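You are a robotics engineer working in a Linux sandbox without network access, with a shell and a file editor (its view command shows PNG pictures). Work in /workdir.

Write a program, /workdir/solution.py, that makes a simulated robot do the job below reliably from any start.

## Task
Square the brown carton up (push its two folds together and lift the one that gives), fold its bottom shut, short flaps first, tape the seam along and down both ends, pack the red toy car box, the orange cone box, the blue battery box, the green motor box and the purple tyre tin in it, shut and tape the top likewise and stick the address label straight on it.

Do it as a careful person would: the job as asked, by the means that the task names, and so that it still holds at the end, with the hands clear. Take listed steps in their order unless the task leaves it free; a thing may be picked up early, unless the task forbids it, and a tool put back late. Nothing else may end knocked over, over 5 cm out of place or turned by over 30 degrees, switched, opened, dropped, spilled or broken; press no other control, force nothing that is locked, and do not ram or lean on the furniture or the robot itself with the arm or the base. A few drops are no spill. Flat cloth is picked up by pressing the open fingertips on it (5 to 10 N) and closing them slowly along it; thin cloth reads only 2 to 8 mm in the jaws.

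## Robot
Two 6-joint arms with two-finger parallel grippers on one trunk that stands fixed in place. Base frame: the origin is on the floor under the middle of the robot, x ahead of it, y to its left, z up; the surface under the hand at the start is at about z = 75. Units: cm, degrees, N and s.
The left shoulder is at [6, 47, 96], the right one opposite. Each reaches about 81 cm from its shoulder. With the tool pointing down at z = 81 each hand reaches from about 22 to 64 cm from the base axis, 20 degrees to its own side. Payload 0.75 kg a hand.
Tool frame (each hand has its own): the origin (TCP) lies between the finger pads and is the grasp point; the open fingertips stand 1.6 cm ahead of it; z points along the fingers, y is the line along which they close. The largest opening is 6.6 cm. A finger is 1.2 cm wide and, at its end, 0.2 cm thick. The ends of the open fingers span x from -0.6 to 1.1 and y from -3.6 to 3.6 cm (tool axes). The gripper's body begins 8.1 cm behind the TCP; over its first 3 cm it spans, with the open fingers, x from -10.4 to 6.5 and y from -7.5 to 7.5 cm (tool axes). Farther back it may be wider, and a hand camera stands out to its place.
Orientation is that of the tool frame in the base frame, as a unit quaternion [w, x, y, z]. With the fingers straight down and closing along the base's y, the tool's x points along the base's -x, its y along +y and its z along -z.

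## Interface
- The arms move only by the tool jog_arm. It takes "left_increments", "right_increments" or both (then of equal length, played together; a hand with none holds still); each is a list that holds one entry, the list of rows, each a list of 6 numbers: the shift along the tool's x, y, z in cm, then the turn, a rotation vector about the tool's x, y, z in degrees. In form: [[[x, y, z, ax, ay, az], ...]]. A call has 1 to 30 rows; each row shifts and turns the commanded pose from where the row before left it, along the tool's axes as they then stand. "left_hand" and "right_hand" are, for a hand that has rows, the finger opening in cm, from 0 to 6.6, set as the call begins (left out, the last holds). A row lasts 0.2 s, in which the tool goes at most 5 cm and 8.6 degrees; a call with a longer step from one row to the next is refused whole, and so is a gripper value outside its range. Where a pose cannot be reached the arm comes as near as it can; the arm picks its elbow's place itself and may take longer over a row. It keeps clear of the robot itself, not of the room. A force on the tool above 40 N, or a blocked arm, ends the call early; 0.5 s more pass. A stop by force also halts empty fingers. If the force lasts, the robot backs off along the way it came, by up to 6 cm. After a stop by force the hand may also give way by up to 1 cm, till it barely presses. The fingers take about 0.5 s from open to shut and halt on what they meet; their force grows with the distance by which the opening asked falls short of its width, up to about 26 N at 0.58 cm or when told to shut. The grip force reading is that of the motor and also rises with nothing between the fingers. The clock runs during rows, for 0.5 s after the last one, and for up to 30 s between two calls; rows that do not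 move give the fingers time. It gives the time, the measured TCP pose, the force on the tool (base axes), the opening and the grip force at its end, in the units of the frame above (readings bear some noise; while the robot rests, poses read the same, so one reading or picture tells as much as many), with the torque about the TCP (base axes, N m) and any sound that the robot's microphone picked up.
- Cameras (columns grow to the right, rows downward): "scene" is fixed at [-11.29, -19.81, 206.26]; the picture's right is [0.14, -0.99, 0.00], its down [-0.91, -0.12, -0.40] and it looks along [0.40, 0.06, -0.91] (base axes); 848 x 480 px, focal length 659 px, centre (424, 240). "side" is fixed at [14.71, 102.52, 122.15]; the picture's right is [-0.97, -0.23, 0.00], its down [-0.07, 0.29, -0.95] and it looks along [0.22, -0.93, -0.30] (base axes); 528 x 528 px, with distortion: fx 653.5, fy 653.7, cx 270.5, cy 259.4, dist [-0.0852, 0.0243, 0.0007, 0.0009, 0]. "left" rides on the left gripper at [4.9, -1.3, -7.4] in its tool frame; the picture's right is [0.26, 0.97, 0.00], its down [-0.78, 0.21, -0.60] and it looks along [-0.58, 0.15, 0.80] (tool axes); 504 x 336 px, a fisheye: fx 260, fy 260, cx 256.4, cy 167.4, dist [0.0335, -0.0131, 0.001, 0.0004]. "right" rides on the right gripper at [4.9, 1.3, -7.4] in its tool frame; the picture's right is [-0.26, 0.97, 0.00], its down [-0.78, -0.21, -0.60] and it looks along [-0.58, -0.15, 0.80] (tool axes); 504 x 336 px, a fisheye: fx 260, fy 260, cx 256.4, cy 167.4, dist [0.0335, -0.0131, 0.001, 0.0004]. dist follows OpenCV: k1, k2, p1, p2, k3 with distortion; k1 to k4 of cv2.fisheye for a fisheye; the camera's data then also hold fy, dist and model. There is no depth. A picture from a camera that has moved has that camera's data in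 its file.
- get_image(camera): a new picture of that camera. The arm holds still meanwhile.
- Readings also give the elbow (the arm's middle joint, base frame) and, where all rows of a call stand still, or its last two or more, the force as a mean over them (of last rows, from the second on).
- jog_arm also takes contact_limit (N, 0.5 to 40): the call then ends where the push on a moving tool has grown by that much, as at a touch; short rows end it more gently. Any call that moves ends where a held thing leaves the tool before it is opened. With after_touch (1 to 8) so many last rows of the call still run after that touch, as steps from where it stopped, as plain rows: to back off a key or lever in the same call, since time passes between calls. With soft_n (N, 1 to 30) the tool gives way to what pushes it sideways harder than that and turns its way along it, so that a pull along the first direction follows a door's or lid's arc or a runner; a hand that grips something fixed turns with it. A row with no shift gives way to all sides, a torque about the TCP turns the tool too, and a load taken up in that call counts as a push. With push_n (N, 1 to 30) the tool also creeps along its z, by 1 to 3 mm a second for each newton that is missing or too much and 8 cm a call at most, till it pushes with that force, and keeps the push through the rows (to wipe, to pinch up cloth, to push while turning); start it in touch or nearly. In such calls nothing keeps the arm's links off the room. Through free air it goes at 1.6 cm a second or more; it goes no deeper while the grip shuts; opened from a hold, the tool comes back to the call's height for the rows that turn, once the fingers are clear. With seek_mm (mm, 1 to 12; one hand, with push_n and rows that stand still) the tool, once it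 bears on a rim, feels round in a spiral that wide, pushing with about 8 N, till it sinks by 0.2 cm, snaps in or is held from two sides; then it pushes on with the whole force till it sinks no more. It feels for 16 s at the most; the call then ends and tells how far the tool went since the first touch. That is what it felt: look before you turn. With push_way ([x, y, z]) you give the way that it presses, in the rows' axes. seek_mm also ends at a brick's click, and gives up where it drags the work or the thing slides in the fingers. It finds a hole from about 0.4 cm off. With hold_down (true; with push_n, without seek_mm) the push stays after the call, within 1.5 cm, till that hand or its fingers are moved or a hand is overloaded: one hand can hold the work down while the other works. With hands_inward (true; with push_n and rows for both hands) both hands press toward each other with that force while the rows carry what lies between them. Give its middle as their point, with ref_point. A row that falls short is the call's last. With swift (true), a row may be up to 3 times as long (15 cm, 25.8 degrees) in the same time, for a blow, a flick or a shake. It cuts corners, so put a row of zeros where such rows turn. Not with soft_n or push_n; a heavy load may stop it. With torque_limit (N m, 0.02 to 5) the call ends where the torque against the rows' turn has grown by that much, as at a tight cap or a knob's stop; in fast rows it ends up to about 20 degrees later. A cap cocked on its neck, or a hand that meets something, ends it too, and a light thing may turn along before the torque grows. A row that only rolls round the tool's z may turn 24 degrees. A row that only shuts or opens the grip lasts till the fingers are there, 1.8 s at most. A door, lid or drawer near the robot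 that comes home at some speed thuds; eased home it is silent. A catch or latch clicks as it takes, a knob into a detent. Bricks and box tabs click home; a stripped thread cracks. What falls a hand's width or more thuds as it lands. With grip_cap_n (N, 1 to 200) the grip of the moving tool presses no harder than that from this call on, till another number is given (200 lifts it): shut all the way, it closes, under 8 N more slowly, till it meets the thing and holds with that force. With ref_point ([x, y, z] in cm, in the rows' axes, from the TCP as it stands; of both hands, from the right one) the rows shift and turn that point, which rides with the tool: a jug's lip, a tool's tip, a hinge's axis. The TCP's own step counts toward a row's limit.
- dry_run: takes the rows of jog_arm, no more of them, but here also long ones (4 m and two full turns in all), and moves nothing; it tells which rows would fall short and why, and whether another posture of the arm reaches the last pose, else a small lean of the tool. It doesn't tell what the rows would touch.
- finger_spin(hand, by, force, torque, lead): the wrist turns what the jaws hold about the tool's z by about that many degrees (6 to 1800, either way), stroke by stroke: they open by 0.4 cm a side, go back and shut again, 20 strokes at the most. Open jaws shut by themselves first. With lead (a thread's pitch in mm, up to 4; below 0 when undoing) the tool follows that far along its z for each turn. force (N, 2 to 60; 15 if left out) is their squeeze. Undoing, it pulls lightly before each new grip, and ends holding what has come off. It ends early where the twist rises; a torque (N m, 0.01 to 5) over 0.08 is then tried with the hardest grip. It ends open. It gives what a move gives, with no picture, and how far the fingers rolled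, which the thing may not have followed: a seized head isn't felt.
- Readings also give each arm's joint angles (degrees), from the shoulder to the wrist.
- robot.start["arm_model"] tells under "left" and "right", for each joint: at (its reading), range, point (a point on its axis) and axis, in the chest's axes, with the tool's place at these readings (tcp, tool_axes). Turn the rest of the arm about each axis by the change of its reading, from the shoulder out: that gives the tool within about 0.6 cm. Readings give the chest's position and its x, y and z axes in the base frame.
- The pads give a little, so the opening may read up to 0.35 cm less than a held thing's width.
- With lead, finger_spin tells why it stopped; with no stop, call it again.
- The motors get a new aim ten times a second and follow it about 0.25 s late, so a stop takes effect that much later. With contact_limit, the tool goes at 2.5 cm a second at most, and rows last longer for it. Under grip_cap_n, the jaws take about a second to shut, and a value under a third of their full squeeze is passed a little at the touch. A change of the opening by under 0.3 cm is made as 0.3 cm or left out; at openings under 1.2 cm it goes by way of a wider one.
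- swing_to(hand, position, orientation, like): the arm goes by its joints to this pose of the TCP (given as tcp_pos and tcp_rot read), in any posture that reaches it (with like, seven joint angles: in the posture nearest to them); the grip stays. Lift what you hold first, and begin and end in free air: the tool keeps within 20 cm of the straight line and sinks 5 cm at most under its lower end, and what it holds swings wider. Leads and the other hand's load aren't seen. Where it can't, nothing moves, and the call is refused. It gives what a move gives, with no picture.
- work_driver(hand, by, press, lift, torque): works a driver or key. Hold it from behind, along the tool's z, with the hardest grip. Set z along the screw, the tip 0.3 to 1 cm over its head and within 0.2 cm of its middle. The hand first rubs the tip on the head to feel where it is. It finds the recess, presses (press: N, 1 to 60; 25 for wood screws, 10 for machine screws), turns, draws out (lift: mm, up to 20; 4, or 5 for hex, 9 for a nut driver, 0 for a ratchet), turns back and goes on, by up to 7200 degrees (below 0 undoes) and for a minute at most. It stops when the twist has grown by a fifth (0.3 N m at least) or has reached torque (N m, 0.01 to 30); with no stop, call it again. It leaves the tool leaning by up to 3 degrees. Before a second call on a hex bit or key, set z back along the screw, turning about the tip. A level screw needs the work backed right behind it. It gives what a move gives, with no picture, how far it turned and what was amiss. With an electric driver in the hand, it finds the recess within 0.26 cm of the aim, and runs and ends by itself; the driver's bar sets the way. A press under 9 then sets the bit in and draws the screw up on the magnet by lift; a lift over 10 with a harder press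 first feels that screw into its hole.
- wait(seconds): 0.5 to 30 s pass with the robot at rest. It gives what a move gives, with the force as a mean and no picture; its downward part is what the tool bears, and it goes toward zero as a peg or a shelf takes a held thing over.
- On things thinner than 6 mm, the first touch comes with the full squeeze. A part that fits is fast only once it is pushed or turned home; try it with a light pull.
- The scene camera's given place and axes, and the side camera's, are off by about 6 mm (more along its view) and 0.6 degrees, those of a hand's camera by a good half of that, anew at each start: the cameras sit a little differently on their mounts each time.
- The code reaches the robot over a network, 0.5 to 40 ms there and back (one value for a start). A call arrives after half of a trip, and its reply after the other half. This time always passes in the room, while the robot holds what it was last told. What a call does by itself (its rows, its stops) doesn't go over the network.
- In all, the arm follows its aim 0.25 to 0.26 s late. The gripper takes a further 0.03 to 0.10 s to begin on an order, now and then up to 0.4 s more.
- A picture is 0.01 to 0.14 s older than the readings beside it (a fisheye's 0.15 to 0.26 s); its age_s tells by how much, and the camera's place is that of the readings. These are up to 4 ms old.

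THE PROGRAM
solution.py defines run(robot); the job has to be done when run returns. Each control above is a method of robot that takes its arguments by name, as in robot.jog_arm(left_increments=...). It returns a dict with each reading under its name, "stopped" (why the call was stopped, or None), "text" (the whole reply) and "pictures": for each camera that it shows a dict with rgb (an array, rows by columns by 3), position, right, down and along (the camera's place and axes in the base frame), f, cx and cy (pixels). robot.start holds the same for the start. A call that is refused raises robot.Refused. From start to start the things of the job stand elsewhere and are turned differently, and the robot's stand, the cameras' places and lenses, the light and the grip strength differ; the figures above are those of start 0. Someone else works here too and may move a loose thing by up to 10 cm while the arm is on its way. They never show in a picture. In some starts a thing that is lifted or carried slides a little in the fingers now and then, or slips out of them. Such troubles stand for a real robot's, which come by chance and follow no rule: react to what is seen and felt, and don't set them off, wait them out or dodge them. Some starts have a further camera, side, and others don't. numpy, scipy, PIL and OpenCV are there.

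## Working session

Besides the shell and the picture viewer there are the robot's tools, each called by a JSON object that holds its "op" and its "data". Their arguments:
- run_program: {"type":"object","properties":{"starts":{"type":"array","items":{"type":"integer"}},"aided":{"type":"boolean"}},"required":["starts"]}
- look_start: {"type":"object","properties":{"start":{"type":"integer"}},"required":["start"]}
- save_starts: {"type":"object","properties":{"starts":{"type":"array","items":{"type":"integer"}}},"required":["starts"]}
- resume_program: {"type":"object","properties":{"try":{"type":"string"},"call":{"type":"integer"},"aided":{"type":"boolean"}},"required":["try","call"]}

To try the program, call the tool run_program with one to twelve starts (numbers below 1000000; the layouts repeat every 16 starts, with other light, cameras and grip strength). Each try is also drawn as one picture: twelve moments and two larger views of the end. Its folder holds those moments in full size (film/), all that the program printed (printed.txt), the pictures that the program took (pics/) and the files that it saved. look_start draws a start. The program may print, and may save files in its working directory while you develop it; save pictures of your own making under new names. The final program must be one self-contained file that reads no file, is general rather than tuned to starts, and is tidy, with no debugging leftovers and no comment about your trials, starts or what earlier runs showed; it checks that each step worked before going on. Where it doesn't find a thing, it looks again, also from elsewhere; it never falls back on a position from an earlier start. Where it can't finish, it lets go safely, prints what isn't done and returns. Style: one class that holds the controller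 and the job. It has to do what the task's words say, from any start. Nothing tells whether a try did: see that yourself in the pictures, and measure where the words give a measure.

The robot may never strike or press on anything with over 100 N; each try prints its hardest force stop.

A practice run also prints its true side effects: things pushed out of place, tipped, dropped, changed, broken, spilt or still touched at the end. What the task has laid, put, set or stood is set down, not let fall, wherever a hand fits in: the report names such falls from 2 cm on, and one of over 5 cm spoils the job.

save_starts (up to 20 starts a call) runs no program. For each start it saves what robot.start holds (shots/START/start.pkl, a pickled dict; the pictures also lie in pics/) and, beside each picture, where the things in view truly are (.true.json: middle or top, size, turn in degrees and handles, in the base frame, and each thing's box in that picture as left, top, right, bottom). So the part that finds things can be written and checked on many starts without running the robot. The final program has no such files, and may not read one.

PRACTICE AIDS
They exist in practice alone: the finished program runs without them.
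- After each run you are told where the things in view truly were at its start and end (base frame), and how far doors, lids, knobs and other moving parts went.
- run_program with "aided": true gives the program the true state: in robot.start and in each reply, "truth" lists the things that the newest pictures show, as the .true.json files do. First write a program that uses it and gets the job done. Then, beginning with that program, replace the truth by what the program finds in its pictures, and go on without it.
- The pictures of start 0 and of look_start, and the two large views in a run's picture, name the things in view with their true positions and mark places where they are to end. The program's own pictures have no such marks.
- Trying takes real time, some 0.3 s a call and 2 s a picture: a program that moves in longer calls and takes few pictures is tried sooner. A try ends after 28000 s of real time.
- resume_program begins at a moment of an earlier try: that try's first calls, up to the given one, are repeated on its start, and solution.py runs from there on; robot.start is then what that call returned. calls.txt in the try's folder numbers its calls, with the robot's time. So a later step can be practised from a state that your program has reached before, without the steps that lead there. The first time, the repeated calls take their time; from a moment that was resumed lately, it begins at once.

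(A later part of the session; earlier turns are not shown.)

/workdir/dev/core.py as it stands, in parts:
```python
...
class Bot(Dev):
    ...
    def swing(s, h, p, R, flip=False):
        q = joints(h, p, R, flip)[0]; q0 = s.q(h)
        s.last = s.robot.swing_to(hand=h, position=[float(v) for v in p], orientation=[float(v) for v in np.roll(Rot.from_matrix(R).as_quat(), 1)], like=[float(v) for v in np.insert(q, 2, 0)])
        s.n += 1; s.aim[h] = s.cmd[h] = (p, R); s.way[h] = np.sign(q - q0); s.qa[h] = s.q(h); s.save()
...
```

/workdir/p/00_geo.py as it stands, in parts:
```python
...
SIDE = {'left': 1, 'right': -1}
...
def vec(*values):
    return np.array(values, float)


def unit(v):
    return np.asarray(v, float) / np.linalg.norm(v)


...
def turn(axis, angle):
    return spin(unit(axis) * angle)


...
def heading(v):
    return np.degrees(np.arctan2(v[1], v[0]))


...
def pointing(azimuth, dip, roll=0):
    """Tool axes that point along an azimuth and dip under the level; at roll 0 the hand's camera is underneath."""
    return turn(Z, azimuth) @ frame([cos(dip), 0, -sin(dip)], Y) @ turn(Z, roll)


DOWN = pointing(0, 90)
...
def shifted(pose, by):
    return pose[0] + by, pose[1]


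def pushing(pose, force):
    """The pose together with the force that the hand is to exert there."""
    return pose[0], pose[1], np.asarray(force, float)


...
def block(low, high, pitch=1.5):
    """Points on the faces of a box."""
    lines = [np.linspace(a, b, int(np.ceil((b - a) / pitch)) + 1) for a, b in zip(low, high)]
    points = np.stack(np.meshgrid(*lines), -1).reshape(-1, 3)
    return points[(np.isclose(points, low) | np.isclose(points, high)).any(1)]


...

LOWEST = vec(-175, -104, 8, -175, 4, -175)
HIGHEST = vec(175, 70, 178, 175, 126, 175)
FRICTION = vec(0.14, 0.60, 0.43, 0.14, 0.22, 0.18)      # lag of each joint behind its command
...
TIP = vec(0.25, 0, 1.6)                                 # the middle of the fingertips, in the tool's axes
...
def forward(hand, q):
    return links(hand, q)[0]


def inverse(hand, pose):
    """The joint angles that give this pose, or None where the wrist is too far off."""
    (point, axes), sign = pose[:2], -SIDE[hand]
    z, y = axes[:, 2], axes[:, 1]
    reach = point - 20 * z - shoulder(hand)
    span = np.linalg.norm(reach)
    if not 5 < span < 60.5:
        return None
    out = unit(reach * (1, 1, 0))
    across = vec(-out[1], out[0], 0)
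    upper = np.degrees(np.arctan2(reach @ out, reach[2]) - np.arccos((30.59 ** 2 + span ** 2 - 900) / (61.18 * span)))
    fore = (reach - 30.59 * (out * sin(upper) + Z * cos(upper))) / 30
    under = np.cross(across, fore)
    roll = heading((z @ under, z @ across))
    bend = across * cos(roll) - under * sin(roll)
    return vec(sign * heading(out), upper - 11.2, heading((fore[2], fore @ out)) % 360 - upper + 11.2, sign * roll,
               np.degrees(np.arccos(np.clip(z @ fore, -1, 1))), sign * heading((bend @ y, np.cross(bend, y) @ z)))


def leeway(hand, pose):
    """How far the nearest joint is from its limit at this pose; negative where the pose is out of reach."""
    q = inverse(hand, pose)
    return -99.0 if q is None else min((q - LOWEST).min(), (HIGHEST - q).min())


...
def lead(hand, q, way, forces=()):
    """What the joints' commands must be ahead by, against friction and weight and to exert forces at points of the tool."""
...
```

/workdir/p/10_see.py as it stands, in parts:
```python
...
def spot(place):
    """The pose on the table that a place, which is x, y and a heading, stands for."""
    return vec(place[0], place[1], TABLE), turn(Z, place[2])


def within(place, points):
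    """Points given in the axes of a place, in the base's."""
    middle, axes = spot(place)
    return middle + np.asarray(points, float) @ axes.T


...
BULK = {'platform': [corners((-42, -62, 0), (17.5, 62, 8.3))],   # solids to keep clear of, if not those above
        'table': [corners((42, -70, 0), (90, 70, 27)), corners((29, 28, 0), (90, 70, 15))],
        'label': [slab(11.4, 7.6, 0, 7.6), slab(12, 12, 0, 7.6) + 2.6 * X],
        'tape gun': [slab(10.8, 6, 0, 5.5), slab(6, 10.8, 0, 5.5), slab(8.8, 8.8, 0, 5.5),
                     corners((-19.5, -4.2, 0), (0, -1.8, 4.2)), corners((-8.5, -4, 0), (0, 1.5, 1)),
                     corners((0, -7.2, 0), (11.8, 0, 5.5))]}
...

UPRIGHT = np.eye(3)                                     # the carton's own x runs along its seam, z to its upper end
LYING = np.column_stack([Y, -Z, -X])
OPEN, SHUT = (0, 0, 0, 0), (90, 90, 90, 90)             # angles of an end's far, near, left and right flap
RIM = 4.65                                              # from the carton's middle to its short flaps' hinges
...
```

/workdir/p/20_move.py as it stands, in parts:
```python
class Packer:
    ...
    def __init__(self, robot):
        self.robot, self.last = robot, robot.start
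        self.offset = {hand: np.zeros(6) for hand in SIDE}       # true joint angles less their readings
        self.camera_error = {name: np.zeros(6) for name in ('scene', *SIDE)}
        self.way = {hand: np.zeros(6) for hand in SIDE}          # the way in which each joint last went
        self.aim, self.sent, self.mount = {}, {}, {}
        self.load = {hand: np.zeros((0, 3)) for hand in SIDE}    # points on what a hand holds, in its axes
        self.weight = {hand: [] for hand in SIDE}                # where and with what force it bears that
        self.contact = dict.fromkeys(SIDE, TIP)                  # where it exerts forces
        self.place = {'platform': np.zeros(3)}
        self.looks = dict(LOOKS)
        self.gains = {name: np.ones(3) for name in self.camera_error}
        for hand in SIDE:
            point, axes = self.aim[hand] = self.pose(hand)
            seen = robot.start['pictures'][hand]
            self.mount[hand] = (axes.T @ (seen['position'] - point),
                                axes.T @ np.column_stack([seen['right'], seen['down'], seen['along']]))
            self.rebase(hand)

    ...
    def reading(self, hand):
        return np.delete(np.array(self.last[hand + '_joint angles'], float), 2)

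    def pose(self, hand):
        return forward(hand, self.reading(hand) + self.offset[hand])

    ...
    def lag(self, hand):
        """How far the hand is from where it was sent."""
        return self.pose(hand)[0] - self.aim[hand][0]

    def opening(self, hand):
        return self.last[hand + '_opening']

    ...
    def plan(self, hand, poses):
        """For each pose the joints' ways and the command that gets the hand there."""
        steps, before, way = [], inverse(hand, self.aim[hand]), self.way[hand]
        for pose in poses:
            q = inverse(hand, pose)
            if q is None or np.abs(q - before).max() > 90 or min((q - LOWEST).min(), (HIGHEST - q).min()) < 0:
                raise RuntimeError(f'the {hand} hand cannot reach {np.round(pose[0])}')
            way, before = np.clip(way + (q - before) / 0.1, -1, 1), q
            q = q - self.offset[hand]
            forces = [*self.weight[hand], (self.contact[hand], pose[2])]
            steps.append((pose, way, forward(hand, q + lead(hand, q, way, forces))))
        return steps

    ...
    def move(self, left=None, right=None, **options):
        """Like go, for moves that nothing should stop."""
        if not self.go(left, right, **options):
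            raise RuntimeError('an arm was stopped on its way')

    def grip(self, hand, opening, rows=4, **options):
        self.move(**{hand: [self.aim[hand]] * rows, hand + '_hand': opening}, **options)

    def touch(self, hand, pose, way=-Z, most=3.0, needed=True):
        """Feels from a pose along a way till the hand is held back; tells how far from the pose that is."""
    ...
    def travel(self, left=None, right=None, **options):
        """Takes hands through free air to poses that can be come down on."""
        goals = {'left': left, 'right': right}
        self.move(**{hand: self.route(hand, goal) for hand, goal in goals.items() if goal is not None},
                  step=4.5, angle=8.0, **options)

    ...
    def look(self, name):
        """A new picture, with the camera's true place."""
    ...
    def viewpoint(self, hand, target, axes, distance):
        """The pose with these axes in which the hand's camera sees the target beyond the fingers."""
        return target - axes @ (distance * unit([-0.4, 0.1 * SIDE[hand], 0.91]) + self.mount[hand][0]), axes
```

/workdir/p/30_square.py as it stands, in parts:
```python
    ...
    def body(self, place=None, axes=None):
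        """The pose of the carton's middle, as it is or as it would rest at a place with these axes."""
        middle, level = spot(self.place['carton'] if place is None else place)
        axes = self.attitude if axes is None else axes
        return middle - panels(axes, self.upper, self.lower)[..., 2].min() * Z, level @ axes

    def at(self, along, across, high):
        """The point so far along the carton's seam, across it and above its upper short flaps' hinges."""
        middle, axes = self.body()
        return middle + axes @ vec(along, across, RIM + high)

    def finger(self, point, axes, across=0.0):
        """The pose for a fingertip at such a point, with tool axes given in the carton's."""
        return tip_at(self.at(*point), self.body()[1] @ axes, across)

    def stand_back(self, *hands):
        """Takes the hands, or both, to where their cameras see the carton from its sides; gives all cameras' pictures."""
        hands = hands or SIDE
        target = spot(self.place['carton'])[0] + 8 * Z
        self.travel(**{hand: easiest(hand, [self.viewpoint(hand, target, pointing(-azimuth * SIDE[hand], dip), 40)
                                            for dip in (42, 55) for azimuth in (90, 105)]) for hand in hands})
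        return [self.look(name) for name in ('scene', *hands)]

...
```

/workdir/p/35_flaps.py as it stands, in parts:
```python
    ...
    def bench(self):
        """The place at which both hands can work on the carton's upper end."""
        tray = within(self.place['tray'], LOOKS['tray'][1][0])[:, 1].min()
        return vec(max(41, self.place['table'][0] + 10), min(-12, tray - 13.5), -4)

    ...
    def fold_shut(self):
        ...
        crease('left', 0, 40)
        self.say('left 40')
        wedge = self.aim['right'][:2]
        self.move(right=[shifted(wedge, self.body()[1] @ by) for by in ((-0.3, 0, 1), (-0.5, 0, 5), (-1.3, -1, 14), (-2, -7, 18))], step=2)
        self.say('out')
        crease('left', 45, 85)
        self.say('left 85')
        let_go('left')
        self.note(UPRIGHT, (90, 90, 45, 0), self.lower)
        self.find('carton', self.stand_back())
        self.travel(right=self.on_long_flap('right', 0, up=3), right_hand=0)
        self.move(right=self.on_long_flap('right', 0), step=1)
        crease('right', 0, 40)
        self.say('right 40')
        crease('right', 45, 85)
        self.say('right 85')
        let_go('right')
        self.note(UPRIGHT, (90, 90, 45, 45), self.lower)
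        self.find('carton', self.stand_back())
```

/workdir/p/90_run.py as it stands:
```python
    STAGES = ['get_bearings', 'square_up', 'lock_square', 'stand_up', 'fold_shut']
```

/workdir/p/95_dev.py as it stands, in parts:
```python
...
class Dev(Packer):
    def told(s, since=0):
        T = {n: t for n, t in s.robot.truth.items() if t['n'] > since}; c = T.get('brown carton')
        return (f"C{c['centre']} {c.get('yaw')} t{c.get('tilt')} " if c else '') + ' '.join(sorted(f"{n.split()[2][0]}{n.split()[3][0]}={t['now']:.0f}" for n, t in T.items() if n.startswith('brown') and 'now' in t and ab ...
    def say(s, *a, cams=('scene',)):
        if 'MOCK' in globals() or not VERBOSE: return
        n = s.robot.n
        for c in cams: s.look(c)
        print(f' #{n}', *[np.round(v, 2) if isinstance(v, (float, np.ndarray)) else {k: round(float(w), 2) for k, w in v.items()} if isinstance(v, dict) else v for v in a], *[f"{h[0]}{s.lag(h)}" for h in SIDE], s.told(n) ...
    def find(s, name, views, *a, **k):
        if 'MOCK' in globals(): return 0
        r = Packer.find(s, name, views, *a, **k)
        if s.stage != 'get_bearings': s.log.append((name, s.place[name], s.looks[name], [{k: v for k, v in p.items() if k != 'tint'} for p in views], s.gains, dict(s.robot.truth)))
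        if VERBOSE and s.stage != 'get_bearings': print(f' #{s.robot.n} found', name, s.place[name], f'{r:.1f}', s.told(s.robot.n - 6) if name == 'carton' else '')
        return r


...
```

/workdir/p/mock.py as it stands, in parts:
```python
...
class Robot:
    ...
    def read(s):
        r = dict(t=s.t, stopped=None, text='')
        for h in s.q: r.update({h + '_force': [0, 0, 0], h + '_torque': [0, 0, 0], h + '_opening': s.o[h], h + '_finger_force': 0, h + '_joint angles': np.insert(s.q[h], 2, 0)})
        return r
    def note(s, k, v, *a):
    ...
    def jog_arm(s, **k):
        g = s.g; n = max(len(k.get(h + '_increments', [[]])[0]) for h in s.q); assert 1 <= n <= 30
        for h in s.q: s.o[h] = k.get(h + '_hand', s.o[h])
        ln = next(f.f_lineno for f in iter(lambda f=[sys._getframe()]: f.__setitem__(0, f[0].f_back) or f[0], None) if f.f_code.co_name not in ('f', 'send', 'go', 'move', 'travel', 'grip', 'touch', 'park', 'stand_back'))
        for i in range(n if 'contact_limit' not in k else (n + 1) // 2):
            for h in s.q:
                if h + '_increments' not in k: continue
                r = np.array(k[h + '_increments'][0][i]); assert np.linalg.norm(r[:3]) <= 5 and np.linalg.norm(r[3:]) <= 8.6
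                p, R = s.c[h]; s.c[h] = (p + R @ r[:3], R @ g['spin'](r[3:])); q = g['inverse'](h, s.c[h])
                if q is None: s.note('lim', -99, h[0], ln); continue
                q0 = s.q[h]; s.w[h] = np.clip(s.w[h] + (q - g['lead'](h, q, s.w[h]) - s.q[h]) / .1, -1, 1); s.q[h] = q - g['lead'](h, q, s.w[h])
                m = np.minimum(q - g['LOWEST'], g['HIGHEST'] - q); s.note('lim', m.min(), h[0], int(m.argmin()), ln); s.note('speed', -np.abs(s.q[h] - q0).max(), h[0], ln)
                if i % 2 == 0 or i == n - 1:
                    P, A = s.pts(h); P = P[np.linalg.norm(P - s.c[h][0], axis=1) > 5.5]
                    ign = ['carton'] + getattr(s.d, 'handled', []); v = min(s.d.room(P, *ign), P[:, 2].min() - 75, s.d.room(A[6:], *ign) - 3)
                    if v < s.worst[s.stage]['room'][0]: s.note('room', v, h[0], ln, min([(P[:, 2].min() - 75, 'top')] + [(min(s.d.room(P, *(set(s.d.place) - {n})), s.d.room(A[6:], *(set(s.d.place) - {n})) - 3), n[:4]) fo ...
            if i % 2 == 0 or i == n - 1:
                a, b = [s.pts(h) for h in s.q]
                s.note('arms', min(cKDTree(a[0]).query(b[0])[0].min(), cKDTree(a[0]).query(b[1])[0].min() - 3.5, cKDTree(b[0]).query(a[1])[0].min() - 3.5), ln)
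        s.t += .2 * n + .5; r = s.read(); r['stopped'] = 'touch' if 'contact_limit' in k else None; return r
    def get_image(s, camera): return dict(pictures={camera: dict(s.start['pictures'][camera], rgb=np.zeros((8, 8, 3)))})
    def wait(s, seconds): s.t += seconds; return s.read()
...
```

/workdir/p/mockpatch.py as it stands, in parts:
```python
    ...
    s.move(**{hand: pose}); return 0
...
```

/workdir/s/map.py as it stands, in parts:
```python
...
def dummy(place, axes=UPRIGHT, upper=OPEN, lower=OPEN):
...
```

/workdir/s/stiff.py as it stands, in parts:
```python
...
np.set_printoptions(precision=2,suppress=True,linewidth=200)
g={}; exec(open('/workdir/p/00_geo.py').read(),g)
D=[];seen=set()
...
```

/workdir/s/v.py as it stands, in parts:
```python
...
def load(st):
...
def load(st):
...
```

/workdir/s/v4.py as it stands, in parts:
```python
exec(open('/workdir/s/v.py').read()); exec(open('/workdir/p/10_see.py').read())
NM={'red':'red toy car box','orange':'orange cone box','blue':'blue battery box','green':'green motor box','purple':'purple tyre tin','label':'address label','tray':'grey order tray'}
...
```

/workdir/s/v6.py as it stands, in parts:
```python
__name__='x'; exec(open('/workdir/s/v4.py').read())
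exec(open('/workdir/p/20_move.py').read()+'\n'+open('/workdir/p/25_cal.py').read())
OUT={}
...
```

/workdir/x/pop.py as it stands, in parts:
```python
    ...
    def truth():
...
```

```bash
cd /workdir; dev/m -r 062 3 420 side/0,2,3,4/130,130,528,450 scene/1/380,60,780,327 left/0; cat runs/062_start11/printed.txt | head -50
```

```text
/workdir/runs/062_start11 6 (676, 1260, 3)
   [223] ([41.6, -8.6, 87.6], 174.0, 90) bb=90 fb=90 lb=90 rb=90 rw=87 
-0.8 -0.32 [ 0.55 -0.38  0.42]
-0.4 -0.56 [ 0.63 -0.39  0.12]
0.0 -0.58 [ 0.58 -0.36 -0.  ]
0.4 -0.64 [ 0.55 -0.38 -0.02]
0.8 -0.49 [ 0.46 -0.37  0.21]
1.2 -0.42 [ 0.45 -0.34  0.42]
1.6 -0.1 [ 0.15 -0.04  0.3 ]
      roller [9.8 1.  2.1] lean 0 -1 ty 0.19 ez -0.1 
       232 [ 0.2  0.  -0.1] 2.16 [41.6, -8.6, 87.6]
[-14.31  -2.42  12.16] [[-0.79  0.02 -0.61]
 [ 0.03  1.   -0.  ]
 [ 0.61 -0.02 -0.79]]
      roller [9.4 0.1 1.2] lean 0 0 ty 0.22 ez 0.7 
       234 [0.1 0.2 0.7] 2.16 [41.6, -8.6, 87.6]
      roller [9.5 0.3 1.2] lean 0 1 ty 0.41 ez 1.7 
       236 [-0.1  0.1  1.7] 2.16 [41.6, -8.6, 87.6]
      roller [9.5 0.4 1.2] lean 1 1 ty 0.52 ez 2.5 
       238 [-0.2 -0.   2.5] 2.16 [41.6, -8.6, 87.6]
      roller [4.  0.4 1.2] lean 2 1 ty 0.18 ez 2.6 
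       240 [-0.1  0.1  2.6] 2.16 [41.6, -8.6, 87.6]
#243 l p=[ 41.4 -10.5  94.1] e=[ 0.4 -0.7  4.6] r=[-4 -1  1] F=[-1  1 18] o=0.0 j=[ 51  40  70  63  28 103] 
      roller [-8.   0.6  1.3] lean 8 1 ty -0.04 ez 2.3 
       246 [0.1 0.1 2.3] 2.16 [41.6, -8.5, 87.6]
   [250] ([41.6, -8.8, 87.6], 174.0, 90) bb=90 fb=90 lb=90 rb=90 rw=87 
```

View /workdir/v/a.png

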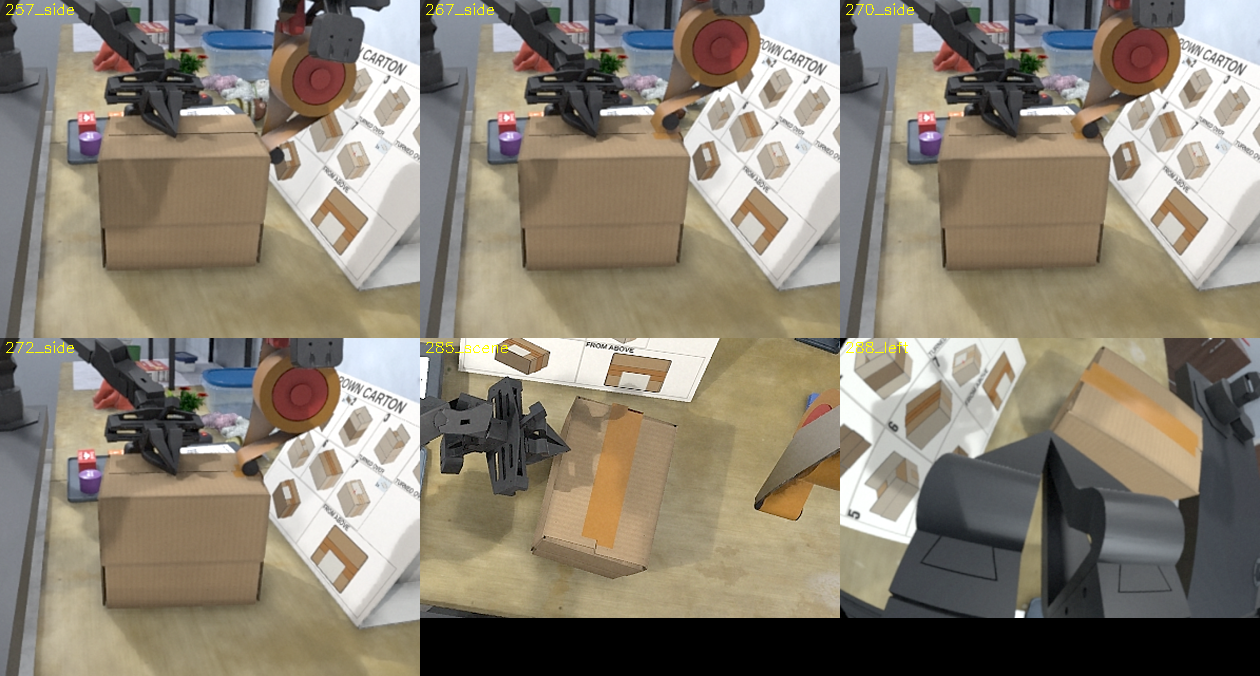

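```bash
cd /workdir; cat > p/40_tape.py <<'E'
    # ------------------------------------------------------------ the tape gun

    def on_gun(self, place, angle=0):
        """The right hand's pose on the handle of the gun at this place, with the gun tipped up on its roller."""
        pivot = vec(11.6, GUN_GRASP[1], 0)
        return within(place, pivot + turn(Y, angle) @ (GUN_GRASP - pivot)), turn(Z, place[2]) @ DOWN

    def note_gun(self, slide, rise, angle):
        """Takes the gun to be held so far from the planned grasp, and swung down by this angle between the pads."""
        self.grasp = vec(slide, rise, angle)
        origin, axes = self.gun = gun_in_hand(*self.grasp)
        self.load['right'] = origin + np.vstack([block(s.min(0), s.max(0), 3) for s in BULK['tape gun']]) @ axes.T
        self.contact['right'] = origin + axes @ ROLLER
        self.weight['right'] = [(origin + axes @ GUN_MIDDLE, 3.6 * Z)]

    def take_gun(self):
        """Grips the handle lightly and lifts it, so that the gun swings down between the pads; then grips hard."""
        self.travel(right=self.viewpoint('right', spot(self.place['tape gun'])[0] - 8 * X, pointing(45, 70), 30), right_hand=5)
        self.find('tape gun', [self.look('scene'), self.look('right')])
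        place = self.place['tape gun']
        self.travel(right=shifted(self.on_gun(place), 5 * Z))
        self.move(right=self.on_gun(place), step=1.5)
        self.grip('right', 0, rows=7, touching=['right'], grip_cap_n=9)
        self.gun_home = self.place.pop('tape gun')
        self.move(right=[pushing(self.on_gun(place, angle), 2 * Z) for angle in range(5, 41, 5)], step=1)
        self.say('tipped', self.opening('right'), cams=('right',))
        self.grip('right', 0, touching=['right'], grip_cap_n=200)
        self.note_gun(0, 0, 38)
        self.move(right=shifted(self.on_gun(place, 40), 4 * Z), step=1)
        self.say('lifted', self.opening('right'), cams=('right',))

    def return_gun(self):
        place = self.gun_home
        self.travel(right=shifted(self.on_gun(place, self.grasp[2]), 3 * Z))
        self.move(right=self.on_gun(place, self.grasp[2]), step=1)
        self.weight['right'], self.load['right'], self.contact['right'] = [], np.zeros((0, 3)), TIP
        self.move(right=[self.on_gun(place, angle) for angle in np.linspace(self.grasp[2], 0, 8)], step=1, touching=['right'])
        self.say('laid')
        self.grip('right', 5)
        self.move(right=shifted(self.on_gun(place), 8 * Z), step=2)
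        self.place['tape gun'] = place

    # ------------------------------------------------------------ taping

    def rolling(self, along, high, lean, force=(0, 0), across=0.0):
        """The right hand's pose with the roller over the seam's line, pressing with a force along the seam and upward."""
        level = self.body()[1]
        axes = level @ turn(Y, -lean) @ np.column_stack([-Z, X, -Y]) @ self.gun[1].T
        return pushing((self.at(along, across, high) - axes @ self.contact['right'], axes), level @ vec(force[0], 0, force[1]))

    def holding(self, along, across, high, force=0, dip=27):
        """The left hand's pose with its shut fingers laid over the long flaps."""
        return pushing(self.finger((along, across, 1.2 + high), pointing(-76, dip, 180)), -force * Z)

    def tape(self):
        """Holds the upper end shut and rolls tape up its far wall, along its seam and down its near wall."""
        wall, top, depth = 12.45, 1.9, -4.8
        self.take_gun()
        self.travel(left=self.holding(-3, -5, 9), right=self.rolling(6, 8, 4, across=-24), left_hand=0)
        self.say('hanging', cams=('right',))
        self.move(left=[self.holding(-3, *step) for step in ((-5, 6.5), (-4.6, 4, 8), (-3.6, 1.5, 12), (-3, 0, 19))], step=0.6)
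        self.say('held')
        self.note(UPRIGHT, SHUT, self.lower)
        self.find('carton', [self.look('scene')], 3)
        self.move(right=[self.rolling(8.5, top + 4, 4), self.rolling(8.5, top + 1.5, 4)])
        sunk = self.touch('right', self.rolling(8.5, top + 1.5, 4), most=4.5) - 1.5
        self.note_gun(self.grasp[0] + sunk, *self.grasp[1:])
        self.say('felt', sunk)
        self.move(right=[self.rolling(8.5, top + 1.5, 4), self.rolling(wall + 1.5, top + 1.5, 4),
                         self.rolling(wall + 1.5, depth, 4), self.rolling(wall, depth, 4)], step=1.5)
        self.move(right=self.rolling(wall, depth, 4, (-6, 0)), step=0.6)
        self.say('far wall', self.last['right_torque'], self.opening('right'))
        self.move(right=self.rolling(wall, -0.3, 4, (-6, 0)), step=0.6)
        self.say('far edge', self.last['right_torque'], self.opening('right'))
        self.move(right=[self.rolling(wall, -0.3, 4), self.rolling(wall + 1, 0, 4), self.rolling(wall + 0.5, top + 1, 4),
                         self.rolling(10.5, top + 1, 4)], step=1)
        self.move(right=[self.rolling(10.5, top, 4), self.rolling(10.5, top, 4, (0, -8)), self.rolling(3.5, top, 4, (0, -8))], step=0.6)
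        self.say('top')
        self.move(left=[self.holding(-3, -3, 0), self.holding(-3, -3, 2), self.holding(0, 5, 2, dip=35), self.holding(0, 5, 0, dip=35),
                        self.holding(0, 5, 0, 19, 35)], step=1)
        self.move(right=[self.rolling(-10.5, top, 10, (0, -8))], step=0.6)
        self.say('near edge')
        self.move(right=[self.rolling(-10.5, top, 10), self.rolling(-10.5, top + 3, 10)], step=1)
        self.travel(right=self.rolling(-wall - 1.5, top + 1.5, 60))
        self.move(right=[self.rolling(-wall - 1.5, -0.3, 60), self.rolling(-wall, -0.3, 60)], step=1)
        self.move(right=self.rolling(-wall, -0.3, 60, (6.5, 0)), step=0.6)
        self.say('near wall', self.last['right_torque'], self.opening('right'))
        self.move(right=self.rolling(-wall, depth, 60, (6.5, 0)), step=0.6)
        self.say('near foot', self.last['right_torque'], self.opening('right'))
        self.move(right=[self.rolling(-wall, depth, 60), self.rolling(-wall - 2, depth, 60), self.rolling(-wall - 2, top + 3, 60)], step=1.5)
        self.move(left=[self.holding(0, 5, 0, dip=35), self.holding(0, 7, 5, dip=35)], step=1)
        self.travel(right=self.rolling(6, 8, 4, across=-24))
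        self.say('taped', cams=('right', 'scene'))
        self.return_gun()
        self.stand_back()

E
python - <<'E'
f='/workdir/p/10_see.py'; s=open(f).read()
s=s.replace('''UPRIGHT = np.eye(3) ''','''GUN_GRASP, GUN_MIDDLE, ROLLER = vec(-8.4, -3, 3.4), vec(0, -1, 2.9), vec(10.5, -5.7, 2.9)      # in the gun's axes


def gun_in_hand(slide, rise, angle):
    """The gun's pose in the tool's axes."""
    axes = DOWN.T @ turn(Y, angle)
    return -axes @ (GUN_GRASP + (slide, 0, rise)), axes


UPRIGHT = np.eye(3) ''')
open(f,'w').write(s)
f='/workdir/p/35_flaps.py'; s=open(f).read()
s=s.replace("vec(max(41, self.place['table'][0] + 10),","vec(np.interp(self.place['table'][0], (15, 23, 31, 37), (36, 41, 41, 46)),")
s=s.replace("(90, 90, 45, 0)","(90, 90, 42, 0)").replace("(90, 90, 45, 45)","(90, 90, 35, 40)")
open(f,'w').write(s)
f='/workdir/p/95_dev.py'; s=open(f).read()
s=s.replace("""*[f"{h[0]}{s.lag(h)}" for h in SIDE], s.told(n))""","""*[f"{h[0]}{s.lag(h)}" for h in SIDE], s.told(n), s.gun_truth(n))""")
s=s.replace("        for c in cams: s.look(c)\n","        for c in cams: s.log.append(('say', a[0], {k: v for k, v in s.look(c).items() if k != 'tint'}, {h: s.pose(h) for h in SIDE}, s.gains, dict(s.robot.truth)))\n")
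s=s.replace("    def say(s,","""    def gun_truth(s, n):
        t = s.robot.truth.get('red tape gun')
        if 'tape gun' in s.place or not t or t['n'] <= n or 'handles' not in t: return ''
        p, R = s.pose('right'); c = vec(*t['handles'][0]); w = vec(*t['centre']) - c; a = unit(np.cross(w, R[:, 1])); h = turn(a, -11.3) @ unit(w); b = np.cross(a, h)
        P = c + 23.3 * h - 2.7 * b; m, K = s.body(); ht = R.T @ h
        return f"roller{(P - m) @ K - RIM * Z} lean {np.degrees(np.arcsin(h @ K[:, :2]))} swing {heading((-ht[0], ht[2])):.1f} off{R.T @ (P - p) - s.contact['right']}"
    def say(s,""")
open(f,'w').write(s)
E
echo "    STAGES = ['get_bearings', 'square_up', 'lock_square', 'stand_up', 'fold_shut', 'tape']" > p/90_run.py; p/b; time python p/mock.py
```

```text
3 FAIL tape 97 the right hand cannot reach [ 56. -14. 116.]
6 FAIL tape 97 the right hand cannot reach [ 56. -14. 116.]
7 FAIL tape 92 the right hand cannot reach [ 50. -43. 119.]
10 FAIL tape 91 the right hand cannot reach [ 53. -53. 115.]
12 FAIL tape 96 the right hand cannot reach [ 56. -13. 116.]
13 FAIL tape 91 the right hand cannot reach [ 51. -48. 119.]
1 FAIL tape 92 the right hand cannot reach [ 55. -43. 111.]
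4 FAIL tape 92 the right hand cannot reach [ 50. -44. 119.]
5 FAIL tape 96 the right hand cannot reach [ 56. -14. 116.]
9 FAIL tape 91 the right hand cannot reach [ 53. -45. 115.]
14 FAIL tape 96 the right hand cannot reach [ 56. -14. 116.]
15 FAIL tape 91 the right hand cannot reach [ 51. -56. 119.]
park           lim=((19.0,r,4,12),11) arms=((5.5,12),9) room=((13.6,l,12,tabl),7) speed=((-7.2,r,12),11)
square_up      lim=((13.4,l,1,788),15) arms=((14.0,819),2) room=((-0.3,r,2,tape),2) speed=((-10.0,r,756),1)
lock_square    lim=((5.8,l,5,839),11) arms=((8.0,836),2) room=((0.5,l,836,plat),11) speed=((-10.1,l,842),0)
stand_up       lim=((25.5,r,2,852),15) arms=((18.8,880),15) room=((0.8,r,853,plat),11) speed=((-11.6,r,880),15)
fold_shut      lim=((15.6,l,4,911),11) arms=((1.5,940),1) room=((7.0,l,918,tabl),2) speed=((-11.0,l,921),12)
tape           lim=((1.3,r,4,990),11) arms=((9.3,1035),2) room=((1.6,r,978,tape),0) speed=((-20.2,r,1015),3)
time 286
real	0m40.353s
user	1m18.997s
sys	0m0.244s
```

```bash
cd /workdir; cat > s/m2.py <<'E'
exec(open('/workdir/s/map.py').read())
def prep(d, ang=38):
    d.load, d.contact, d.weight = {}, {}, {}; d.note_gun(0, 0, ang); return d
for lower in (OPEN, SHUT):
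  for place in ((38.5, -12, -5), (41, -12, -5), (41, -16, -5), (44, -12, -5)):
    d = prep(dummy(place, upper=SHUT, lower=lower)); print(place, lower[0], 'psi', *[f'{p:7d}' for p in (-5, 5, 15, 25, 35, 45, 55, 65)])
    for u, z in ((14, -4.8), (12.45, -.3), (13.5, 3), (10.5, 1.9), (3.5, 1.9), (-3, 1.9), (-10.5, 1.9), (-14, 3), (-12.45, -4.8)):
        row = []
        for psi in (-5, 5, 15, 25, 35, 45, 55, 65):
            q = inverse('right', d.rolling(u, z, psi))
            row.append('      -' if q is None else (lambda m: f'{m.min():4.0f} J{m.argmin()}')(np.minimum(q - LOWEST, HIGHEST - q)))
        print(f'   {u:6.1f} {z:5.1f}          ', *row)
E
python s/m2.py
```

```text
(38.5, -12, -5) 0 psi      -5       5      15      25      35      45      55      65
     14.0  -4.8             31 J1   44 J1   48 J4   35 J4   23 J4   13 J4   15 J4   -2 J3
     12.4  -0.3             34 J1   47 J1   52 J4   39 J4   26 J4   12 J4    6 J4   -3 J3
     13.5   3.0                 -   44 J2   56 J1   44 J4   31 J4   16 J4    4 J4   -2 J3
     10.5   1.9             37 J2   51 J1   53 J4   40 J4   27 J4   12 J4    1 J4    9 J3
      3.5   1.9             53 J4   58 J4   47 J4   34 J4   21 J4    6 J4    6 J4   22 J4
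     -3.0   1.9             59 J5   52 J4   41 J4   29 J4   17 J4   -3 J5   21 J4   34 J4
    -10.5   1.9             55 J4   46 J4   35 J4   26 J4   -0 J5   19 J5   36 J5   39 J2
    -14.0   3.0             50 J5   44 J4   35 J5   14 J5    2 J5   22 J5   34 J5   43 J5
    -12.4  -4.8             45 J4   34 J4   22 J4   13 J4   17 J4   29 J4   36 J2   35 J2
(41, -12, -5) 0 psi      -5       5      15      25      35      45      55      65
     14.0  -4.8             19 J2   39 J1   50 J1   37 J4   25 J4   15 J4   16 J4    5 J3
     12.4  -0.3                 -   42 J1   53 J1   41 J4   28 J4   15 J4    8 J4    2 J3
     13.5   3.0                 -   31 J2   51 J1   47 J4   33 J4   19 J4    7 J4   11 J3
     10.5   1.9             20 J2   45 J1   55 J4   42 J4   29 J4   14 J4    4 J4   -4 J3
      3.5   1.9             49 J1   59 J1   49 J4   36 J4   22 J4    7 J4    2 J4   19 J4
     -3.0   1.9             58 J4   54 J4   43 J4   31 J4   18 J4    9 J4   15 J4   29 J4
    -10.5   1.9             57 J5   48 J4   37 J4   26 J4   13 J5   13 J5   33 J4   38 J2
    -14.0   3.0             53 J5   46 J4   36 J4   25 J5   -2 J5   17 J5   33 J5   42 J2
    -12.4  -4.8             48 J4   37 J4   24 J4   13 J4   11 J4   24 J4   36 J2   34 J2
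(41, -16, -5) 0 psi      -5       5      15      25      35      45      55      65
     14.0  -4.8             27 J1   42 J1   53 J1   41 J4   29 J4   20 J4   20 J4   15 J3
     12.4  -0.3             25 J2   45 J1   56 J1   45 J4   32 J4   20 J4   13 J4   17 J3
     13.5   3.0                 -   38 J2   54 J1   50 J4   36 J4   23 J4   13 J4   15 J4
     10.5   1.9             30 J2   49 J1   58 J4   46 J4   33 J4   19 J4    9 J4   13 J3
      3.5   1.9             48 J4   59 J4   52 J4   40 J4   27 J4   12 J4   -2 J4   15 J4
     -3.0   1.9             54 J4   58 J4   47 J4   35 J4   21 J4    9 J4   11 J4   27 J4
    -10.5   1.9             60 J4   52 J4   41 J4   30 J4   21 J4    6 J5   31 J5   32 J2
    -14.0   3.0             57 J5   51 J4   40 J4   31 J4    4 J5   13 J5   30 J5   35 J2
    -12.4  -4.8             52 J4   41 J4   29 J4   16 J4    0 J5   23 J4   29 J2   26 J2
(44, -12, -5) 0 psi      -5       5      15      25      35      45      55      65
     14.0  -4.8                 -   30 J1   44 J1   40 J4   27 J4   17 J4   17 J4   12 J3
     12.4  -0.3                 -   31 J2   47 J1   44 J4   30 J4   17 J4   11 J4   13 J3
     13.5   3.0                 -       -   43 J1   49 J4   35 J4   21 J4   10 J4   13 J4
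     10.5   1.9                 -   34 J2   51 J1   45 J4   31 J4   17 J4    7 J4    8 J3
      3.5   1.9             42 J1   54 J1   51 J4   39 J4   25 J4   10 J4   -1 J4   16 J4
     -3.0   1.9             55 J4   57 J4   46 J4   33 J4   19 J4    6 J4    8 J4   24 J4
    -10.5   1.9             58 J5   50 J4   39 J4   28 J4   18 J4    3 J5   26 J4   38 J2
    -14.0   3.0             55 J5   49 J4   38 J4   28 J4   11 J5   10 J5   31 J5   40 J2
    -12.4  -4.8             50 J4   39 J4   27 J4   14 J4   -5 J5   17 J4   33 J4   33 J2
(38.5, -12, -5) 90 psi      -5       5      15      25      35      45      55      65
     14.0  -4.8             31 J1   42 J1   40 J4   29 J4   20 J4   20 J4   11 J3   -3 J3
     12.4  -0.3             35 J1   47 J1   43 J4   31 J4   19 J4   13 J4   11 J3   -4 J3
     13.5   3.0             33 J1   45 J1   48 J4   35 J4   22 J4   12 J4   15 J4   -3 J3
     10.5   1.9             40 J1   51 J1   44 J4   31 J4   18 J4    9 J4    5 J3    3 J3
      3.5   1.9             53 J1   49 J4   37 J4   24 J4   10 J4    2 J4   18 J4   26 J3
     -3.0   1.9             53 J4   43 J4   31 J4   17 J4    2 J4    9 J4   26 J4   30 J2
    -10.5   1.9             46 J4   35 J4   22 J4   11 J4   11 J4   25 J4   35 J2   33 J2
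    -14.0   3.0             44 J4   33 J4   21 J4    6 J5   20 J4   33 J4   38 J2   37 J2
    -12.4  -4.8             37 J4   25 J4   11 J4   -2 J4   16 J4   32 J2   31 J2   33 J2
(41, -12, -5) 90 psi      -5       5      15      25      35      45      55      65
     14.0  -4.8             24 J1   37 J1   43 J4   31 J4   22 J4   20 J4   17 J3    2 J3
     12.4  -0.3             29 J1   42 J1   45 J4   33 J4   21 J4   15 J4   19 J3   -0 J3
     13.5   3.0             24 J1   40 J1   50 J4   37 J4   24 J4   14 J4   15 J4    3 J3
     10.5   1.9             34 J1   46 J1   46 J4   33 J4   21 J4   12 J4   16 J3   -5 J3
      3.5   1.9             49 J1   51 J4   39 J4   26 J4   13 J4    4 J4    8 J3   18 J3
     -3.0   1.9             56 J4   45 J4   33 J4   19 J4    4 J4    5 J4   23 J4   31 J2
    -10.5   1.9             48 J4   37 J4   25 J4   12 J4    6 J4   19 J4   34 J2   32 J2
    -14.0   3.0             46 J4   35 J4   23 J4   13 J4   15 J4   27 J4   36 J2   35 J2
    -12.4  -4.8             40 J4   28 J4   14 J4   -1 J4   12 J4   29 J4   30 J2   31 J2
(41, -16, -5) 90 psi      -5       5      15      25      35      45      55      65
     14.0  -4.8             27 J1   39 J1   46 J4   35 J4   26 J4   25 J4   25 J3    9 J3
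     12.4  -0.3             32 J1   44 J1   48 J4   37 J4   26 J4   20 J4   24 J4    8 J3
     13.5   3.0             29 J1   43 J1   53 J4   41 J4   29 J4   20 J4   19 J4   14 J3
     10.5   1.9             37 J1   49 J1   49 J4   37 J4   25 J4   17 J4   19 J4    4 J3
      3.5   1.9             52 J1   54 J4   43 J4   31 J4   18 J4    8 J4   -3 J3   10 J3
     -3.0   1.9             59 J4   49 J4   37 J4   24 J4    9 J4    1 J4   20 J4   23 J2
    -10.5   1.9             53 J4   42 J4   30 J4   16 J4    3 J5   18 J4   27 J2   24 J2
    -14.0   3.0             51 J4   40 J4   27 J4   15 J4   10 J5   28 J4   30 J2   28 J2
    -12.4  -4.8             44 J4   33 J4   19 J4    3 J4    9 J4   24 J2   23 J2   24 J2
(44, -12, -5) 90 psi      -5       5      15      25      35      45      55      65
     14.0  -4.8             11 J1   30 J1   41 J1   33 J4   24 J4   21 J4   24 J3    7 J3
     12.4  -0.3             16 J2   35 J1   46 J1   36 J4   24 J4   17 J4   21 J4    6 J3
     13.5   3.0                 -   32 J1   45 J1   40 J4   27 J4   17 J4   16 J4   11 J3
     10.5   1.9             24 J1   40 J1   49 J4   36 J4   23 J4   14 J4   17 J4    2 J3
      3.5   1.9             43 J1   53 J1   42 J4   29 J4   16 J4    7 J4   -4 J3    8 J3
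     -3.0   1.9             54 J1   47 J4   36 J4   22 J4    8 J4    2 J4   19 J4   30 J3
    -10.5   1.9             51 J4   40 J4   28 J4   14 J4    2 J4   13 J4   30 J4   31 J2
    -14.0   3.0             49 J4   38 J4   26 J4   13 J4    6 J5   20 J4   35 J4   33 J2
    -12.4  -4.8             43 J4   31 J4   18 J4    4 J4    8 J4   25 J4   30 J2   30 J2
```

```bash
cd /workdir; cat > s/m2.py <<'E'
exec(open('/workdir/s/map.py').read())
np.set_printoptions(precision=0)
def prep(d, ang=38):
    d.load, d.contact, d.weight = {}, {}, {}; d.note_gun(0, 0, ang); return d
for lower in (OPEN, SHUT):
    d = prep(dummy((41, -13, -5), upper=SHUT, lower=lower))
    for u, z, v in ((-10.5, 5, 0), (-10.5, 15, 0), (0, 10, 0), (-14, -4.8, 0)):
        print(lower[0], u, z, v, *[inverse('right', d.rolling(u, z, psi, across=v)) for psi in (10, 25, 35, 45, 60)])
E
python s/m2.py
```

```text
0 -10.5 5 0 [ 43. -15. 101.  35.  52. 122.] [ 58. -24. 112.  13.  37. 134.] [ 70. -27. 119. -15.  30. 156.] [  82.  -28.  126.  -50.   30. -175.] [  97.  -24.  135.  -85.   43. -145.]
0 -10.5 15 0 [ 43. -11.  77.  29.  69. 134.] [ 58. -20.  90.   9.  55. 139.] [ 70. -25.  98. -10.  48. 150.] [ 82. -28. 106. -33.  45. 165.] [  97.  -28.  118.  -66.   48. -172.]
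0 0 10 0 [ 30.   2.  73.  39.  68. 118.] [ 39. -11.  91.  29.  51. 114.] [ 47. -18. 102.  20.  39. 116.] [ 55. -23. 112.   1.  27. 127.] [  68.  -26.  126.  -63.   19. -179.]
0 -14 -4.8 0 [ 49. -18. 122.  43.  34. 112.] [ 66. -24. 131.   2.  17. 147.] [  79.  -25.  136.  -58.   18. -156.] [  91.  -22.  140.  -87.   31. -128.] [ 106.  -10.  144. -102.   53. -113.]
90 -10.5 5 0 [ 43. -14. 115.  43.  41. 109.] [ 58. -22. 126.  20.  22. 126.] [ 70. -25. 132. -30.  15. 171.] [  82.  -24.  138.  -80.   23. -141.] [  97.  -15.  144. -104.   45. -118.]
90 -10.5 15 0 [ 43. -15.  96.  33.  56. 125.] [ 58. -24. 107.  11.  41. 136.] [ 70. -27. 115. -13.  34. 154.] [ 82. -29. 122. -44.  34. 179.] [  97.  -26.  131.  -80.   44. -152.]
90 0 10 0 [ 30.  -0.  91.  44.  57. 107.] [ 39. -12. 106.  38.  39. 102.] [ 47. -18. 116.  29.  25. 104.] [ 55. -21. 125.   3.  12. 125.] [  68.  -21.  138. -115.   18. -124.]
90 -14 -4.8 0 [ 49. -11. 132.  67.  24.  84.] [ 66. -16. 141. 139.   1.  10.] [  79.  -15.  145. -119.   18.  -92.] [  91.   -9.  148. -117.   36.  -92.] [ 106.    7.  148. -115.   59.  -89.]
```

```bash
cd /workdir; python - <<'E'
f='/workdir/p/00_geo.py'; s=open(f).read()
s=s.replace('''def inverse(hand, pose):
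    """The joint angles that give this pose, or None where the wrist is too far off."""''','''def inverse(hand, pose, flex=1):
    """The joint angles that give this pose with the wrist bent to this side, or None where it is too far off."""''')
s=s.replace("roll = heading((z @ under, z @ across))","roll = heading(flex * vec(z @ under, z @ across))")
s=s.replace("               np.degrees(np.arccos(np.clip(z @ fore, -1, 1))), sign","               flex * np.degrees(np.arccos(np.clip(z @ fore, -1, 1))), sign")
s=s.replace('''def leeway(hand, pose):''','''def leeway(hand, pose, flex=1):''')
s=s.replace('''    q = inverse(hand, pose)
    return -99.0 if q is None else min((q - LOWEST).min(), (HIGHEST - q).min())''','''    q = inverse(hand, pose, flex)
    return -99.0 if q is None else np.min((q * (1, 1, 1, 1, flex, 1) - LIMITS) * ((1,), (-1,)))''')
s=s.replace('''LOWEST = vec(-175, -104, 8, -175, 4, -175)
HIGHEST = vec(175, 70, 178, 175, 126, 175)''','''LIMITS = vec((-175, -104, 8, -175, 4, -175), (175, 70, 178, 175, 126, 175))''')
open(f,'w').write(s)
f='/workdir/p/20_move.py'; s=open(f).read()
s=s.replace('''        steps, before, way = [], inverse(hand, self.aim[hand]), self.way[hand]
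        for pose in poses:
            q = inverse(hand, pose)
            if q is None or np.abs(q - before).max() > 90 or min((q - LOWEST).min(), (HIGHEST - q).min()) < 0:''','''        steps, before, way = [], inverse(hand, self.aim[hand], self.flex[hand]), self.way[hand]
        for pose in poses:
            q = inverse(hand, pose, self.flex[hand])
            if leeway(hand, pose, self.flex[hand]) < 0 or np.abs(q - before).max() > 90:''')
s=s.replace('''        self.aim, self.sent, self.mount = {}, {}, {}
''','''        self.flex = dict.fromkeys(SIDE, 1)                       # the side to which each wrist is bent
        self.aim, self.sent, self.mount = {}, {}, {}
''')
s=s.replace('''    def grip(self, hand, opening''','''    def swing(self, hand, pose):
        """Takes the hand to a pose with its wrist bent to the other side."""
        self.flex[hand] *= -1
        q = inverse(hand, pose, self.flex[hand]) - self.offset[hand]
        self.way[hand] = np.sign(q - self.reading(hand))
        point, axes = self.sent[hand] = forward(hand, q + lead(hand, q, self.way[hand], self.weight[hand]))
        self.last = self.robot.swing_to(hand=hand, position=point.tolist(), like=np.insert(q, 2, 0).tolist(),
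                                        orientation=np.roll(Rotation.from_matrix(axes).as_quat(), 1).tolist())
        self.aim[hand], self.flex[hand] = pose, np.sign(self.reading(hand)[4])
        if np.abs(self.reading(hand) - q).max() > 10:
            raise RuntimeError(f'the {hand} wrist did not swing over')

    def grip(self, hand, opening''')
open(f,'w').write(s)
f='/workdir/p/mock.py'; s=open(f).read()
s=s.replace("q = g['inverse'](h, s.c[h])","q = g['inverse'](h, s.c[h], np.sign(s.q[h][4]))")
s=s.replace("m = np.minimum(q - g['LOWEST'], g['HIGHEST'] - q)","qq = q.copy(); qq[4] = abs(q[4]); m = np.minimum(qq - g['LIMITS'][0], g['LIMITS'][1] - qq)")
s=s.replace("    def get_image(","""    def swing_to(s, hand, position, orientation, like):
        g = s.g; s.q[hand] = np.delete(like, 2); s.c[hand] = (np.array(position), g['Rotation'].from_quat(np.roll(orientation, -1)).as_matrix()); return s.read()
    def get_image(""")
open(f,'w').write(s)
E
echo "LOWEST, HIGHEST = LIMITS" >> s/map.py
cat > s/m2.py <<'E'
exec(open('/workdir/s/map.py').read())
np.set_printoptions(precision=0)
def prep(d, ang=38):
    d.load, d.contact, d.weight = {}, {}, {}; d.note_gun(0, 0, ang); return d
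for lower in (OPEN, SHUT):
  for place in ((38.5,-12,-5),(44,-12,-5)):
    d = prep(dummy(place, upper=SHUT, lower=lower)); m, K = d.body()
    a = inverse('right', d.rolling(-10.5, 5, 15)); b = inverse('right', d.rolling(-14, 4, 60), -1); print(a, b)
    out = []
    for q in np.linspace(a, b, 7):
        p, R = forward('right', q); out.append(np.r_[(p + R @ d.contact['right'] - m) @ K - RIM * Z, np.degrees(np.arcsin(R[2] @ d.gun[1][:, 2]))])
    print('  ', *out)
E
python s/m2.py
```

```text
[ 53. -20. 106.  24.  45. 131.] [111. -18. 132.  96. -56.  41.]
   [-10.  -0.   5.  -0.] [-14.   9.   8. -12.] [-17.  15.  10. -20.] [-18.  17.  11. -24.] [-17.  15.  10. -22.] [-16.   9.   7. -14.] [-14.  -0.   4.   0.]
[ 44. -13. 100.  32.  48. 120.] [ 98. -21. 134.  92. -44.  40.]
   [-10.   0.   5.  -0.] [-13.   8.   7. -10.] [-15.  13.   9. -16.] [-16.  14.  10. -19.] [-16.  12.   9. -17.] [-15.   8.   6. -11.] [-14.  -0.   4.   0.]
[ 53. -19. 120.  33.  32. 120.] [111.  -9. 140.  84. -56.  63.]
   [-10.  -0.   5.  -0.] [-13.   6.   5.  -7.] [-15.  10.   6. -11.] [-16.  11.   5. -13.] [-16.  10.   4. -11.] [-15.   6.   4.  -6.] [-14.  -0.   4.   0.]
[ 44. -12. 114.  42.  36. 107.] [ 98. -11. 143.  74. -46.  65.]
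   [-11.  -0.   5.  -0.] [-12.   5.   5.  -4.] [-13.   7.   4.  -7.] [-14.   8.   3.  -7.] [-15.   7.   3.  -6.] [-15.   4.   3.  -4.] [-14.   0.   4.  -0.]
```

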